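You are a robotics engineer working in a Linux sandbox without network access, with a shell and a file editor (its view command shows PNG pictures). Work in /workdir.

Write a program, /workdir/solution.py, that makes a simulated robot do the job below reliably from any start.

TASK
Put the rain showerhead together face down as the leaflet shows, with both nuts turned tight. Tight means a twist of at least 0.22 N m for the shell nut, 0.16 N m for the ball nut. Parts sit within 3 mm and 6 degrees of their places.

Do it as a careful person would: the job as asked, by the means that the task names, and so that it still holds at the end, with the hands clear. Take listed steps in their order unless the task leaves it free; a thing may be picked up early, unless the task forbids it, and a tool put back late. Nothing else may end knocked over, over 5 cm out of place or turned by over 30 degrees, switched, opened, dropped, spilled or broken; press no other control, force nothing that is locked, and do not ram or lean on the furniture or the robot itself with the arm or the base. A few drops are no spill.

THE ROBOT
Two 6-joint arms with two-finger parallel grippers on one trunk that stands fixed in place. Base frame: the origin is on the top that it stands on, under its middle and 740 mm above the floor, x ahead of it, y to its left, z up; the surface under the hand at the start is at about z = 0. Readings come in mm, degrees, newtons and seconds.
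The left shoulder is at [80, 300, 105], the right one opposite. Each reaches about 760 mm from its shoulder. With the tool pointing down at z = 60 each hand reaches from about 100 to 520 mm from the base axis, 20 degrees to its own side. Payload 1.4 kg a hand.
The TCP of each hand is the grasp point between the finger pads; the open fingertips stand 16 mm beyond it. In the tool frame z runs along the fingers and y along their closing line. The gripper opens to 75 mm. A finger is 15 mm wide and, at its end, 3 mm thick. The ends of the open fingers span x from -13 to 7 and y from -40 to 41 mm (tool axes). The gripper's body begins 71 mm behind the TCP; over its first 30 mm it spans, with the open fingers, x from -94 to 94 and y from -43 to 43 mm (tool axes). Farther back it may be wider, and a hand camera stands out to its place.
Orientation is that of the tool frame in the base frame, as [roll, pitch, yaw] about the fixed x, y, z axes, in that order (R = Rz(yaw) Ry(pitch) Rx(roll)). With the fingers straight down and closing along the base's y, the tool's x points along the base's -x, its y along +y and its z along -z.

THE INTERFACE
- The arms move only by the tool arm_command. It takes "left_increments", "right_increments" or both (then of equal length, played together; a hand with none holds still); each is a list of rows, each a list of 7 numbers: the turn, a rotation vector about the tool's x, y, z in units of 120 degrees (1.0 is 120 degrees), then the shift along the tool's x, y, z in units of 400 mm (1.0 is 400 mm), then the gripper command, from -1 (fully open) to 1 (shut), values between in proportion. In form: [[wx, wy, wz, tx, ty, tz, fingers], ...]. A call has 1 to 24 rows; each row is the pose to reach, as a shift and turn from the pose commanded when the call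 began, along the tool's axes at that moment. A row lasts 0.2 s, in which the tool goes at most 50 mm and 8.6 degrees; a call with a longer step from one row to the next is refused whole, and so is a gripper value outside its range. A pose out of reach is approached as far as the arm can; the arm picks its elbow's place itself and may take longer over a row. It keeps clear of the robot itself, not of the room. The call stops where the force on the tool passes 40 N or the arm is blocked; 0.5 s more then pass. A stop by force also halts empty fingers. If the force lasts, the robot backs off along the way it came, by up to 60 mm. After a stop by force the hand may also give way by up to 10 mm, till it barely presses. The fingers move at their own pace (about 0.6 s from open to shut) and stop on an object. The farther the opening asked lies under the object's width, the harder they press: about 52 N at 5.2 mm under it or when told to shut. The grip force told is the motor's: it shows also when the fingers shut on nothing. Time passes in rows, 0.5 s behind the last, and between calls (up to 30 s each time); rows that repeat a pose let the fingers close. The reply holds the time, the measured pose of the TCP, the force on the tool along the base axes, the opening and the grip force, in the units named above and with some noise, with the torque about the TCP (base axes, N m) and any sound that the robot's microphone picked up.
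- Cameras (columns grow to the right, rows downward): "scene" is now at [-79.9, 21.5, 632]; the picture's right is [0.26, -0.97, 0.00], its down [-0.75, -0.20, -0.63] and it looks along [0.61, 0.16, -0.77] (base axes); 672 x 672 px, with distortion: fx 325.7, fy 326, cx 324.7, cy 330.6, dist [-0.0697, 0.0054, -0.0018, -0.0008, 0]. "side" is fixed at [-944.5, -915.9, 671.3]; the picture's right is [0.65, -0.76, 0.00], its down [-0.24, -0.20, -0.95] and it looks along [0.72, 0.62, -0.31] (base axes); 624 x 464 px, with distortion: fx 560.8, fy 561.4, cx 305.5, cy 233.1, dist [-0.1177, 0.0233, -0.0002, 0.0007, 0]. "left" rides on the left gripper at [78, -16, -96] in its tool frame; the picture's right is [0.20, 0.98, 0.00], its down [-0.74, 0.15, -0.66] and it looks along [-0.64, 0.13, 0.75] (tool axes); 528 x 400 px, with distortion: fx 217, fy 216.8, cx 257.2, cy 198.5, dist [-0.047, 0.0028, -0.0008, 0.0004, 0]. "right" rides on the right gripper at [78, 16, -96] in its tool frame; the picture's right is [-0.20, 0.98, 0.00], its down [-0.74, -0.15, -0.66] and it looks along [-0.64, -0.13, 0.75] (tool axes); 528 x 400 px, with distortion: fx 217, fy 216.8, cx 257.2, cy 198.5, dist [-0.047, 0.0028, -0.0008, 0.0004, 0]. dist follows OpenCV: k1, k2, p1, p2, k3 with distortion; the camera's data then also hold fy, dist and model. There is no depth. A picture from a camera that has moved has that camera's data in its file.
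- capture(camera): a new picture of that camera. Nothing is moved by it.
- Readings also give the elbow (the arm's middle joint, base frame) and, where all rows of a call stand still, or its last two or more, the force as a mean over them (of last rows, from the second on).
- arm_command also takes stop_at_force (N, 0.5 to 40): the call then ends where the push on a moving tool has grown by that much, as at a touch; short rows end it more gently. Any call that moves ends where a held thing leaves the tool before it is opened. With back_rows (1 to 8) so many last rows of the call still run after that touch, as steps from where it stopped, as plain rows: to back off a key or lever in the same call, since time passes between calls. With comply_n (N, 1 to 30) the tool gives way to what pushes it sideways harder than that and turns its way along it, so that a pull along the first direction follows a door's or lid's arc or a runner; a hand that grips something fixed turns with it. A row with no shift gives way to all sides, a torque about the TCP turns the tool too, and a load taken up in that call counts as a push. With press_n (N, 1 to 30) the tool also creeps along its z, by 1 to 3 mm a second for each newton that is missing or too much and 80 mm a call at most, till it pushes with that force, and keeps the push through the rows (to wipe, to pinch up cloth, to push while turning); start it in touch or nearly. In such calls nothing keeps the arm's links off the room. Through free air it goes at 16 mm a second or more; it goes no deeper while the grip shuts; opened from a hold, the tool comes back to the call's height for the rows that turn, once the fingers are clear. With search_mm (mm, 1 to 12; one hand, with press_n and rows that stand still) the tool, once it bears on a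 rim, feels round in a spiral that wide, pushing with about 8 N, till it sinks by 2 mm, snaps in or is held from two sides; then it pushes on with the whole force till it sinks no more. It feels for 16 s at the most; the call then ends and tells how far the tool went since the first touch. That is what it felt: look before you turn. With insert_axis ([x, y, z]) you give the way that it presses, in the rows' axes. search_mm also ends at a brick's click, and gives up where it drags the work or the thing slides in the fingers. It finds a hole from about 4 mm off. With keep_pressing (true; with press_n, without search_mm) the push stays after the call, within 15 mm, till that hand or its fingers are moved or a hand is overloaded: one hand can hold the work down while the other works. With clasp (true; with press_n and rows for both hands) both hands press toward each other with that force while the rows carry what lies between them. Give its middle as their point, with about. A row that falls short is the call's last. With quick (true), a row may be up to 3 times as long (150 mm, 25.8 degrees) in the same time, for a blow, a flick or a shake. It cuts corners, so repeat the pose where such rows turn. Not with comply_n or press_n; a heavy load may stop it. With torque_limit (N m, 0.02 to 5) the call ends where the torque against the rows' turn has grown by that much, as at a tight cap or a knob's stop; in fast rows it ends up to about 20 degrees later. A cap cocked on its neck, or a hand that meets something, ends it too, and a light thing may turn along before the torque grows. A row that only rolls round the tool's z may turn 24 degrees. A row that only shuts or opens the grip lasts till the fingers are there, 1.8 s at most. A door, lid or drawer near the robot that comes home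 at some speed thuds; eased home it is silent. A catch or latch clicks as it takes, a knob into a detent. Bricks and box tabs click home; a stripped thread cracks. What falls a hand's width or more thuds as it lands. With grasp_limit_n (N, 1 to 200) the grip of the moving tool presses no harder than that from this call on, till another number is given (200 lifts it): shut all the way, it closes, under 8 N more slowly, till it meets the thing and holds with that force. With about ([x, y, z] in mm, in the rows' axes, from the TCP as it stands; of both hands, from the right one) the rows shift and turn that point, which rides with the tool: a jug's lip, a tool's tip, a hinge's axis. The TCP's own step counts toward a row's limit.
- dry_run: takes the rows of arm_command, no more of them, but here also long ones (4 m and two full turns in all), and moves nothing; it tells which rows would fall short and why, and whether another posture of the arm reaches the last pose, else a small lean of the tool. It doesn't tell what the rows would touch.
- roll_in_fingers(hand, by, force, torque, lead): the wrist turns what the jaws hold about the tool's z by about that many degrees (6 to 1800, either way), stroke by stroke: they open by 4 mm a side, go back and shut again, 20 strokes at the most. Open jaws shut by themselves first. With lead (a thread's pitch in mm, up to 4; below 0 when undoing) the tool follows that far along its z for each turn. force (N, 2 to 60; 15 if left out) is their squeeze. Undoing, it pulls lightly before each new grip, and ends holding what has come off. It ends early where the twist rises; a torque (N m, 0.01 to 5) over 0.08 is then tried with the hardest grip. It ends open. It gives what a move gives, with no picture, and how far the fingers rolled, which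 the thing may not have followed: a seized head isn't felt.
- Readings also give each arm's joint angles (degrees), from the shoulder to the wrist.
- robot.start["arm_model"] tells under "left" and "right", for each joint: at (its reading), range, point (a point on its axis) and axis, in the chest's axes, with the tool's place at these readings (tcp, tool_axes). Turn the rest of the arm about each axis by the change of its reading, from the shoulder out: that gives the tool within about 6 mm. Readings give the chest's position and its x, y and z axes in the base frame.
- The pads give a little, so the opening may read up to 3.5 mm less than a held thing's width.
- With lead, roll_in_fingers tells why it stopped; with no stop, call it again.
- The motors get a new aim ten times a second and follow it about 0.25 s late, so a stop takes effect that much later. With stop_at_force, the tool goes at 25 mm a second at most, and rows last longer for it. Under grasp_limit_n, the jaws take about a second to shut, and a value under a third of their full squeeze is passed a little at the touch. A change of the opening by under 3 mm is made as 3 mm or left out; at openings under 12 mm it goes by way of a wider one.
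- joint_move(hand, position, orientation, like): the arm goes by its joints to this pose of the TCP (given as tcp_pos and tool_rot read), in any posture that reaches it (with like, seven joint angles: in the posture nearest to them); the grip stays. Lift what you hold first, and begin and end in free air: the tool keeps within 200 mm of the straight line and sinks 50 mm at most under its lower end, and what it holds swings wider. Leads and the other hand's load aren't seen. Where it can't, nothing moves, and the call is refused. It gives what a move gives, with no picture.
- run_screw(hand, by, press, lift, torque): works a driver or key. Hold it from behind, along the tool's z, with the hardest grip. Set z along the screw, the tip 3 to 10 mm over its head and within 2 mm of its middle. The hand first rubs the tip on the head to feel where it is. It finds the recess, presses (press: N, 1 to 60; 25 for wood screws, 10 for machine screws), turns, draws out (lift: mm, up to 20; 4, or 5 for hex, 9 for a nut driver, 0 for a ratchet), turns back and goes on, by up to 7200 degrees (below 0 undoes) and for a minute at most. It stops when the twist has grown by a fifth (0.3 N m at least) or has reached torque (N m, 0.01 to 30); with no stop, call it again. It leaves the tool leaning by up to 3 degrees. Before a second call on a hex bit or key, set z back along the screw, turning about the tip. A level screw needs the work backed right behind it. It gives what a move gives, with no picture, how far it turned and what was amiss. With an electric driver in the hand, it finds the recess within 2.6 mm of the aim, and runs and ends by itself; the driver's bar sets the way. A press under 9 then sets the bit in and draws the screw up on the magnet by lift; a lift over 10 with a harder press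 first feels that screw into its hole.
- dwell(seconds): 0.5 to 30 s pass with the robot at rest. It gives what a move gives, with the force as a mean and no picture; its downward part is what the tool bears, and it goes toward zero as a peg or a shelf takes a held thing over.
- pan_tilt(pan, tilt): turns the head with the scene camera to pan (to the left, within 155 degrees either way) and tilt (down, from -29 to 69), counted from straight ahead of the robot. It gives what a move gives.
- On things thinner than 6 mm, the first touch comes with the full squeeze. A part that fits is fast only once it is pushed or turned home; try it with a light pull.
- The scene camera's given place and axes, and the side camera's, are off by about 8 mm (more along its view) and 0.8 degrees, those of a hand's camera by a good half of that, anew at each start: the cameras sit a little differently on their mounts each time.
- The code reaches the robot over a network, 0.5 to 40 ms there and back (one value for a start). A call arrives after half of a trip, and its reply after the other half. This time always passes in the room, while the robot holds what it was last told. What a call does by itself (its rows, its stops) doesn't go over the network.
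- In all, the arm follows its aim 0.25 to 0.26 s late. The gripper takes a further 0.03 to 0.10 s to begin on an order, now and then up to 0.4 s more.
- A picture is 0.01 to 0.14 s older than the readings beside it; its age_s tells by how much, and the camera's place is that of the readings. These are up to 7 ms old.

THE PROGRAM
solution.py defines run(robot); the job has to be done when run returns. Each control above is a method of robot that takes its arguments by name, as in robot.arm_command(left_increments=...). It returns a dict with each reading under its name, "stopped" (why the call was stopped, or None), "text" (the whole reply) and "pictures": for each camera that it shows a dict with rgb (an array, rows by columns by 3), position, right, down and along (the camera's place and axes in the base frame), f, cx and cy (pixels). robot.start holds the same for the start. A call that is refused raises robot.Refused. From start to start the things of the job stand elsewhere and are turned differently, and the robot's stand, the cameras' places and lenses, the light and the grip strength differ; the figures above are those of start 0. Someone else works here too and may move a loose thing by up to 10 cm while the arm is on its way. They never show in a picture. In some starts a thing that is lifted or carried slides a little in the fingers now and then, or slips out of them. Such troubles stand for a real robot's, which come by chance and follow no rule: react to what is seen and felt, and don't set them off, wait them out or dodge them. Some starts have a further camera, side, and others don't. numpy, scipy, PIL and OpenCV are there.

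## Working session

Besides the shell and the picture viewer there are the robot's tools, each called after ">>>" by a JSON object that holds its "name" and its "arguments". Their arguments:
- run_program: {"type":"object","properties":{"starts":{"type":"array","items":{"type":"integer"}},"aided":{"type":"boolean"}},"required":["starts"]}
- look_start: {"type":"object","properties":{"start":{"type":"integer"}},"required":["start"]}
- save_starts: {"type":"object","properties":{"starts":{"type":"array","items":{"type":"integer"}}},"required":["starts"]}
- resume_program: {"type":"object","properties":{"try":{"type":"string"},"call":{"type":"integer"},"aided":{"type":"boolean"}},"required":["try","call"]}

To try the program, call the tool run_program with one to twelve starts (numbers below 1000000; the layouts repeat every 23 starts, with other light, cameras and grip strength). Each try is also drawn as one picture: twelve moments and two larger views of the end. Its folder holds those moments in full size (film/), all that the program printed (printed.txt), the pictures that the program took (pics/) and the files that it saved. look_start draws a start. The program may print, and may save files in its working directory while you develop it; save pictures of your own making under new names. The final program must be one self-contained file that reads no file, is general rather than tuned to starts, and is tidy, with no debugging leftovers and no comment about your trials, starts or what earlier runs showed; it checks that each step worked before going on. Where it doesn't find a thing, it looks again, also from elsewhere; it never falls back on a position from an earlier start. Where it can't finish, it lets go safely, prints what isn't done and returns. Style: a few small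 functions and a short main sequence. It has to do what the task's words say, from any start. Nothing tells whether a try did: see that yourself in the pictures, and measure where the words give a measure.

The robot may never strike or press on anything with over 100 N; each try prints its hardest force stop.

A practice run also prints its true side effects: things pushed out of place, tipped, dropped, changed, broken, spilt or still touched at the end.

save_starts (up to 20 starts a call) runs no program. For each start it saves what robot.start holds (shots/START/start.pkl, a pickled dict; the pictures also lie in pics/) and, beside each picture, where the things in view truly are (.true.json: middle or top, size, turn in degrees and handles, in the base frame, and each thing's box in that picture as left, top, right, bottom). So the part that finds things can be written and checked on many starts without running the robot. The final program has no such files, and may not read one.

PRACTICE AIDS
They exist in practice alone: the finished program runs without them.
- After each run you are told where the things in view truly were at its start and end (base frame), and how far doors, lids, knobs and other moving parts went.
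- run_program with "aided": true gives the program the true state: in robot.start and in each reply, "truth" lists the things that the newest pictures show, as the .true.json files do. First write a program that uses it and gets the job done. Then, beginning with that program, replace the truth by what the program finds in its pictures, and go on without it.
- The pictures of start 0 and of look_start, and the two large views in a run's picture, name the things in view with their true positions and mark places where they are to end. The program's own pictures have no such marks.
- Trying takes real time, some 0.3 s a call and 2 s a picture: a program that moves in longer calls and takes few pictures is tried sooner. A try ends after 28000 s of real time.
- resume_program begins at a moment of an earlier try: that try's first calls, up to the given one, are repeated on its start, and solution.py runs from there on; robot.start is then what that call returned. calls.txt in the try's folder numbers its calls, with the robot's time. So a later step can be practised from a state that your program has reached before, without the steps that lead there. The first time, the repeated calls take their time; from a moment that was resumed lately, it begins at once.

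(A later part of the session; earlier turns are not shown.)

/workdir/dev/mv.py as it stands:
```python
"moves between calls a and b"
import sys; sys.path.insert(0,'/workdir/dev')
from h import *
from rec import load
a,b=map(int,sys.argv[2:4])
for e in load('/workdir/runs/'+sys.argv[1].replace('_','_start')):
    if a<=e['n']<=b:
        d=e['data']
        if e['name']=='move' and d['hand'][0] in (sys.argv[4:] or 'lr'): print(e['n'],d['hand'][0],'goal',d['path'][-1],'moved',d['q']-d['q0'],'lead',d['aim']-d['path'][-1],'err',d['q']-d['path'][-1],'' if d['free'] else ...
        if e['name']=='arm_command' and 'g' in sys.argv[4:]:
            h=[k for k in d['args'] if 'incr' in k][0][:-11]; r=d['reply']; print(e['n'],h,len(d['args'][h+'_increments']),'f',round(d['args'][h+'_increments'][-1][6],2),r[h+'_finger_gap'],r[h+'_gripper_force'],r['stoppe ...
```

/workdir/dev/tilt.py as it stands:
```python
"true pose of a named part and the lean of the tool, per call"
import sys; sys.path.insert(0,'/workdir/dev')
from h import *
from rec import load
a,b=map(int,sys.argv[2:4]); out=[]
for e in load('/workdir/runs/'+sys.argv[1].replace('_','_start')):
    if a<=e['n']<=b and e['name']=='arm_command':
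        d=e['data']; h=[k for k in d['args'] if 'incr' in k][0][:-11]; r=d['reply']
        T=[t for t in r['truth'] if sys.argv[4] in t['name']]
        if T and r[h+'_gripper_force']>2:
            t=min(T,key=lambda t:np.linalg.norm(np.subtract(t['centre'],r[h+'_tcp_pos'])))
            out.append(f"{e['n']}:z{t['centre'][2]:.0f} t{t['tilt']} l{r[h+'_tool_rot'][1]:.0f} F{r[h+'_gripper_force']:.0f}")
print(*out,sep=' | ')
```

```bash
cd /workdir && python dev/tilt.py 041_3 740 812 seal | cut -c1-900; grep -h "dip.*stem seal" runs/041_start[01235]/trace.txt | sed 's/  */ /g; s/\[ /[/g' | cut -d' ' -f2,12- | cut -c1-140; grep -h "find_in_place stem" runs/041*/trace.txt | cut -c1-140; python dev/see.py 041_start3 810:seal 811:seal 814:plate 815:plate size=450 n=4 pad=1.3
```

```text
740:z80 t1 l16 F38 | 741:z80 t3 l18 F39 | 744:z80 t2 l16 F39 | 745:z80 t2 l17 F39 | 746:z80 t2 l16 F39 | 747:z80 t2 l16 F39 | 748:z80 t2 l17 F39 | 749:z80 t1 l16 F39 | 750:z80 t2 l16 F38 | 751:z80 t2 l16 F38 | 752:z80 t2 l17 F39 | 753:z80 t2 l17 F39 | 754:z80 t2 l17 F39 | 755:z80 t2 l17 F40 | 756:z80 t2 l16 F39 | 757:z80 t2 l16 F38 | 760:z80 t2 l16 F39 | 761:z80 t2 l17 F39 | 762:z80 t2 l17 F39 | 763:z80 t2 l16 F39 | 764:z80 t2 l16 F39 | 765:z80 t2 l17 F38 | 766:z80 t2 l16 F39 | 767:z80 t2 l16 F39 | 768:z80 t2 l16 F39 | 769:z80 t2 l16 F39 | 770:z80 t2 l17 F39 | 771:z80 t2 l17 F38 | 772:z80 t2 l16 F39 | 773:z80 t2 l16 F39 | 774:z80 t3 l18 F39 | 775:z80 t2 l16 F39 | 776:z80 t3 l17 F39 | 779:z80 t2 l16 F39 | 780:z80 t2 l16 F39 | 781:z80 t2 l16 F39 | 782:z80 t2 l16 F39 | 783:z80 t2 l16 F39 | 784:z80 t2 l16 F39 | 785:z80 t2 l16 F39 | 786:z80 t2 l16 F39 | 787:z80 t2 l16 F39 | 788:z80 t2 l16 F39
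67 2 = 0.25 [1] [0.4 0.8 -1.5] [-2.3 -5.7 4.8] stem seal: est [87.9 -85.9 4. ] tilt 0.1 true [88 -90 4] y52 t1
509 4 = -2.07 [1] [-2.1 0.3 0.1] [-2.7 -5.7 0.6] stem seal: est [231.3 -7.2 78. ] tilt 0.7 true [231 -12 79] y14 t2
521 4 = -1.54 [1] [-1.5 0. -0. ] [-4.7 -7. 0.7] stem seal: est [231. -9.7 78.5] tilt 0.7 true [230 -13 79] y13 t5
530 4 = -1.21 [1] [-1.2 0.6 0.2] [-3. -5.8 0.8] stem seal: est [231.9 -13.8 78.8] tilt 0.5 true [231 -13 79] y14 t3
539 4 = -1.39 [1] [-1.4 0.1 0.1] [-2.9 -5.5 2. ] stem seal: est [232.3 -15.9 78.7] tilt 0.4 true [231 -11 79] y14 t1
551 4 = -0.68 [1] [-0.7 -0.3 -0.1] [-2.6 -5.3 1.8] stem seal: est [231.4 -20.9 79.4] tilt 1.1 true [230 -14 80] y14 t3
561 4 = -1.69 [1] [-1.7 0.5 0.2] [-1.2 -1.9 2.1] stem seal: est [234.1 -20.4 78.4] tilt 0.3 true [231 -12 79] y14 t1
569 4 = -0.99 [1] [-1. 0.3 0.1] [-3.5 -6.6 1. ] stem seal: est [232.9 -22.2 79.1] tilt 0.3 true [230 -12 78] y14 t0
581 4 = -1.63 [1] [-1.6 0.4 -0. ] [-2.4 -4.3 1.5] stem seal: est [234. -24.2 78.4] tilt 1.1 true [232 -13 79] y14 t2
428 4 = -1.18 [1] [-1.2 -0.1 -0.1] [-2.5 -3.6 0.9] stem seal: est [232.3 1.3 78.6] tilt 0.5 true [228 -4 79] y38 t1
440 17.9] 4 = -0.90 [1] [-0.9 0.2 -0.1] [-3.8 -5.1 0.7] stem seal: est [232.4 1.3 78.9] tilt 0.4 true [229 -4 79] y38 t0
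452 4 = -1.22 [1] [-1.3 0.1 -0.1] [-3.3 -5. 1.9] stem seal: est [233.1 1.3 78.6] tilt 0.4 true [229 -4 79] y38 t1
461 ] 4 = -0.94 [1] [-0.9 -0.1 -0. ] [-2.2 -3.6 0.6] stem seal: est [233.2 2.3 78.9] tilt 0.4 true [228 -3 79] y38 t0
472 17.8] 4 = -0.86 [1] [-0.9 0.3 0. ] [-4.7 -4.8 0.7] stem seal: est [233. 1.4 79. ] tilt 0.4 true [228 -4 79] y38 t0
483 4 = -1.04 [1] [-1. 0. -0.4] [-3.3 -4.1 0.5] stem seal: est [235.6 2.2 78.8] tilt 0.1 true [230 -4 79] y38 t0
496 4 = -0.79 [1] [-0.9 0.3 -0.2] [-2.7 -4.4 1.3] stem seal: est [233.9 2.9 79. ] tilt 0.4 true [228 -4 79] y38 t1
513 4 = -1.16 [1] [-1.2 0.2 -0.4] [-1.7 -3. 0.4] stem seal: est [234.9 1.7 78.7] tilt 0.8 true [229 -4 79] y38 t0
426 4 = -1.74 [1] [-1.7 -0.1 -0.6] [-2.3 -3.2 0.5] stem seal: est [228.8 -5.5 79. ] tilt 0.8 true [230 5 78] y-95 t1
634 4 = -0.86 [1] [-0.5 -3.4 1.2] [-0.8 -0.1 4.3] stem seal: est [222.5 6.5 79.1] tilt 3.0 true [223 4 80] y173 t3
669 4 = -0.95 [1] [-0.5 -4.3 0.8] [2.8 3.5 6.4] stem seal: est [222.2 5.5 79.1] tilt 2.9 true [223 3 80] y173 t2
704 4 = -0.93 [1] [-0.5 -4.3 1.1] [2.3 3.5 6.8] stem seal: est [222.2 5. 79.1] tilt 3.0 true [222 2 80] y174 t3
739 4 = -0.98 [1] [-0.6 -3.8 0.6] [2.3 3.9 7.6] stem seal: est [222.9 6.7 79. ] tilt 3.2 true [223 4 79] y174 t3
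774 4 = -0.74 [1] [-0.6 -2.5 0.8] [1.7 1.5 6.2] stem seal: est [222.4 7. 79.3] tilt 3.3 true [223 4 80] y174 t3
809 17.4] 4 = -1.53 [1] [-1.3 -2.2 0.1] [1.9 3.8 7.4] stem seal: est [224.7 7.6 78.5] tilt 3.8 true [225 5 79] y174 t3
369 4 = -1.32 [1] [-1.3 0.1 0.1] [-2.4 -3.3 0.3] stem seal: est [227.1 18.1 78.5] tilt 0.6 true [230 -1 79] y-174 t1
 603  748    find_in_place stem_seal stem_seal = None [0] (0.52,-0.65,0.87) TRUE r 1.0 z [26.0, 34.0] y14 t1 plate [231.0, -11.0] y-60
 538  658    find_in_place stem_seal stem_seal = None [0] (0.38,-0.61,0.86) TRUE r 0.0 z [26.0, 34.0] y38 t0 plate [228.0, -4.0] y-80
 432  588   find_in_place stem_seal stem_seal = None [0] (0.33,48.52,0.79) TRUE r 0.0 z [74.0, 83.0] y-95 t1 plate [230.0, 5.0] y-20
 447  609    find_in_place stem_seal stem_seal = None [0] (0.31,-0.89,0.54) TRUE r 1.0 z [26.0, 34.0] y-95 t0 plate [230.0, 5.0] y-20
 375  498   find_in_place stem_seal stem_seal = None [0] (0.78,48.65,0.99) TRUE r 1.4 z [74.0, 83.0] y-174 t1 plate [231.0, -2.0] y160
 390  519    find_in_place stem_seal stem_seal = None [0] (0.43,-0.84,0.13) TRUE r 0.0 z [26.0, 34.0] y-174 t0 plate [231.0, -2.0] y160
```

View /workdir/m1.png

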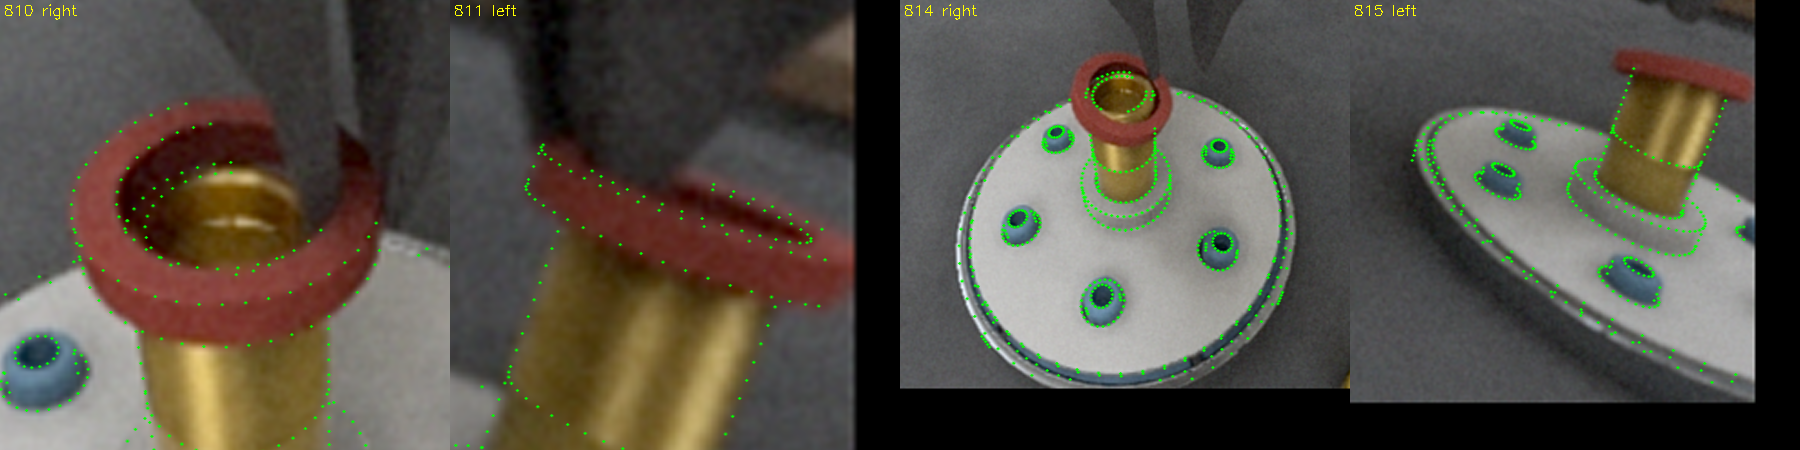

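```bash
cd /workdir && X=zzz dev/T 041_3 578 634 150 | grep -v "faplat"; python dev/tilt.py 041_3 585 625 seal | cut -c1-700; python dev/mv.py 041_3 597 606 r | sed 's/  */ /g' | cut -c1-200
```

```text
 578 765 travel R [149. -169.3 49.8] [1] [-2.5 -2.6 -1.6]
 579 765 look R stseal:0.85/0
 580 767 poise R [148.7 -169.7 19.9] [1.2 15.4 16. ] 6 5 [1] [5.7 -1. 1.3]
 581 767 look R stseal:0.77/0
 595 785 poise R [149.1 -170.2 19.9] [1.2 15.4 16. ] 6 0.80 [14] [-2.5 8.8 0.4]
 596 787 dip R [149.1 -170.2 19.4] [1.2 15.4 16. ] = 0.70 [1] [-1.2 8.4 0.5] [0.6 1.3 5.9] 
 597 788 shut R 10 [1] 6.20 40.00
 597 788 take_hold = R [21]
 599 790 look R stseal:0.83/16
 600 794 travel R [236.5 -0.2 107.8] [1] [-4. -8. -4.2]
 601 797 travel L [300. 220. 130.4] [1] [0.8 1.8 1.6]
 602 797 look R stseal:0.84/1
 603 797 >insert R stem_seal 140
 617 816 poise R [236.7 -1.8 93.4] [1.7 15.5 17.2] 4 3 [14] [-0. -4.5 0.5]
 618 816 look R stseal:0.81/0
 633 835 poise R [236.8 -1.5 93.4] [1.5 15.5 17.3] 4 0.25 [14] [0. -3.4 1. ]
 634 836 dip R [236.8 -1.5 93.4] [1.5 15.5 17.3] 4 = -0.86 [1] [-0.5 -3.4 1.2] [-0.8 -0.1 4.3] stem seal: est [222.5 6.5 79.1] tilt 3.0 true [223 4 80

597:z6 t6 l18 F40 | 598:z27 t7 l19 F40 | 600:z90 t2 l19 F39 | 604:z80 t1 l19 F40 | 605:z80 t2 l19 F39 | 606:z80 t2 l19 F39 | 607:z80 t2 l19 F39 | 608:z80 t2 l19 F40 | 609:z80 t2 l19 F39 | 610:z80 t2 l19 F39 | 611:z80 t2 l19 F40 | 612:z80 t2 l19 F39 | 613:z80 t2 l19 F39 | 614:z80 t2 l19 F39 | 615:z80 t2 l19 F39 | 616:z80 t2 l19 F39 | 617:z80 t2 l19 F39 | 620:z80 t2 l19 F39 | 621:z80 t2 l19 F39 | 622:z80 t1 l18 F39 | 623:z80 t1 l18 F39 | 624:z80 t1 l18 F39 | 625:z80 t1 l18 F39
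598 r goal [ 58. -33.6 144.3 54.8 12.3 55.3] moved [-0. -3.7 -3.3 5.8 0.1 -0.1] lead [ 1. 1.9 -2.4 2.2 1.9 1.1] err [-0. -1.9 3.1 -2.4 0.1 -0.1] 
600 r goal [60.3 9.5 96.9 54.6 -0.2 -1.9] moved [ 2.8 42.8 -46.9 0.5 -11.4 -56.5] lead [ 1.2 2.5 -2.4 1.8 1.9 0.3] err [ 0.4 -2.1 3.6 -1.7 1.2 0.6] 
604 r goal [59.9 10.3 98.4 53.2 -0.6 -2.3] moved [-0.3 0.9 1.2 -1.4 -1.1 -0.7] lead [ 0.8 2.5 -2.4 2.2 0.9 -0.1] err [ 0.6 -2.1 3.5 -1.8 0.5 0. ] 
605 r goal [59.9 10.3 98.4 53.2 -0.6 -2.3] moved [-0.1 -0.1 0.2 -0.5 -0.2 0.1] lead [ 0.4 2.5 -2.4 2.2 0.6 0.9] err [ 0.5 -2.2 3.7 -2.3 0.3 0.2] 
606 r goal [59.9 10.3 98.4 53.2 -0.6 -2.3] moved [-0. -0.2 0.2 -0.2 0. 0.1] lead [ 0.1 2.5 -2.4 2.2 0.6 0.9] err [ 0.4 -2.4 3.9 -2.5 0.3 0.2] 
```

```bash
cd /workdir && cat dev/selfc.py; ls runs/037*; cat dev/x5.py | head -30
```

```text
import sys; sys.path.insert(0,'/workdir/dev')
from h import *
import re
from scipy.optimize import least_squares
S=module(); globals().update({k:v for k,v in vars(S).items() if k[0]!='_'})
o=pickle.load(open('/workdir/dev/probe.pkl','rb')); B={'base':[],'pole':[],'arm':[]}; OK=[]; k=0
while k<len(o):
    h,qs,oa,oq,t=o[k]; k+=1
    if 'meet' not in t:
        if 'every' in t: OK+=[(q,oa) for q in qs[-6:]]
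        continue
    h,qs,oa,oq,t=o[k]; k+=1
    m=re.search(r'row (\d+)',t); q=qs[int(m[1])-1] if m else qs[-1]; t=t if m else o[k-2][4]
    p=forward(q)[:3,3]; B['arm' if 'other arm' in t else 'base' if norm(p[:2])<norm((p+BASES[h])[:2]) else 'pole'].append((q,oa))
print({k:len(v) for k,v in B.items()})
FR=lambda q:pose(BASES['right'])@forward(q); FL=lambda q:pose(BASES['left'])@forward(q)
if __name__=='__main__':
  rng=np.random.default_rng(0)
  for name in B:
    TR=np.array([FR(q) for q,_ in B[name]]); TL=np.array([FL(q) for _,q in B[name]])
    for n in (1,2,3):
        def res(x):
            s=x[:4*n].reshape(n,4); c=np.einsum('tij,nj->tni',TR[:,:3,:3],s[:,:3])+TR[:,None,:3,3]
            if name=='arm':
                d=np.einsum('tij,nj->tni',TL[:,:3,:3],s[:,:3]*[1,-1,1])+TL[:,None,:3,3]
                return (norm(c[:,:,None]-d[:,None])-s[:,3,None]-s[:,3]).min((1,2))
            return (norm(c[...,:2]-(BASES['right'][:2] if name=='base' else 0)-x[-2:]*0)-s[:,3]).min(1)
        best=min((least_squares(res,np.r_[(np.array([-20,0,-80,70])+rng.normal(size=(n,4))*[40,5,50,10]).ravel(),0,0],loss='soft_l1',f_scale=2,max_nfev=60) for _ in range(12)),key=lambda r:r.cost)
        print(name,n,best.x[:4*n].reshape(n,4).round().tolist(),np.percentile(best.fun,[2,16,84,98]))
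S.py
calls.pkl
calls.txt
film
film.png
pics
printed.txt
solution.py
trace.txt
from h import *
S=module(); globals().update({k:v for k,v in vars(S).items() if k[0]!='_' and k!='run'})
def run(robot):
    r=hook(S,robot); w=World(); [Arm(w,r,h) for h in BASES]; w.head=Head(w,r); ALL={}
    disc=S.discover
    def d(eye):
        for t in r.truth or []: ALL[t['name'],tuple(np.round(t['centre'][:2]))]=t
        m=w.missing(); disc(eye); r.note('cam',eye.camera.pose())
        for p in m:
            if p.known: say('FOUND',cmp(p))
    S.discover=d
    S.survey(w); say('SURVEYED',w.missing()); checkpoint(w)
    for arm in w.arms:
        for o in FAR_OUTLOOKS:
            S.scan_from_hand(arm,*o); r.pan_tilt(pan=-35*arm.inward,tilt=52); S.scan(w.head)
        rest(arm); say(arm,arm.errors[0],arm.parent.T[:3,3]-arm.base)
    r.truth=list(ALL.values()); r.note('all',r.truth)
    for p in w.parts: say(p.known,cmp(p))
    checkpoint(w)
```

```bash
cd /workdir && ls && wc -l src/*.py dev/*.py
```

```text
bak
dev
lay.py
m1.png
m2.png
pics
runs
shots
solution.py
src
start0
   141 src/a_geometry.py
   200 src/b_shapes.py
   131 src/c_vision.py
   177 src/d_world.py
   273 src/e_arm.py
   170 src/f_survey.py
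   207 src/g_handling.py
   369 src/h_assembly.py
    78 dev/base.py
    65 dev/cal1.py
    36 dev/cal2.py
    15 dev/cal3.py
    25 dev/cal4.py
    69 dev/collect.py
    17 dev/crops.py
    30 dev/d1.py
     8 dev/d2.py
    11 dev/d3.py
    22 dev/dots.py
     5 dev/ed.py
    25 dev/fine.py
    26 dev/fr2.py
    15 dev/fr3.py
    14 dev/frp.py
    18 dev/full.py
    46 dev/geo.py
   120 dev/h.py
    37 dev/kin.py
    24 dev/lays.py
    20 dev/lead.py
    53 dev/mot.py
    11 dev/mounts.py
    25 dev/moved.py
    11 dev/mv.py
    26 dev/obs.py
    16 dev/ov.py
    25 dev/plan.py
    21 dev/plot.py
    44 dev/rec.py
    28 dev/see.py
    29 dev/selfc.py
    12 dev/sm.py
    17 dev/spin.py
    18 dev/sq.py
    10 dev/sv.py
    14 dev/tex.py
    13 dev/tilt.py
    13 dev/tops.py
    14 dev/tops2.py
    15 dev/v1.py
    26 dev/ws.py
    35 dev/x1.py
    16 dev/x2.py
    32 dev/x3.py
    29 dev/x4.py
    19 dev/x5.py
  2966 total
```

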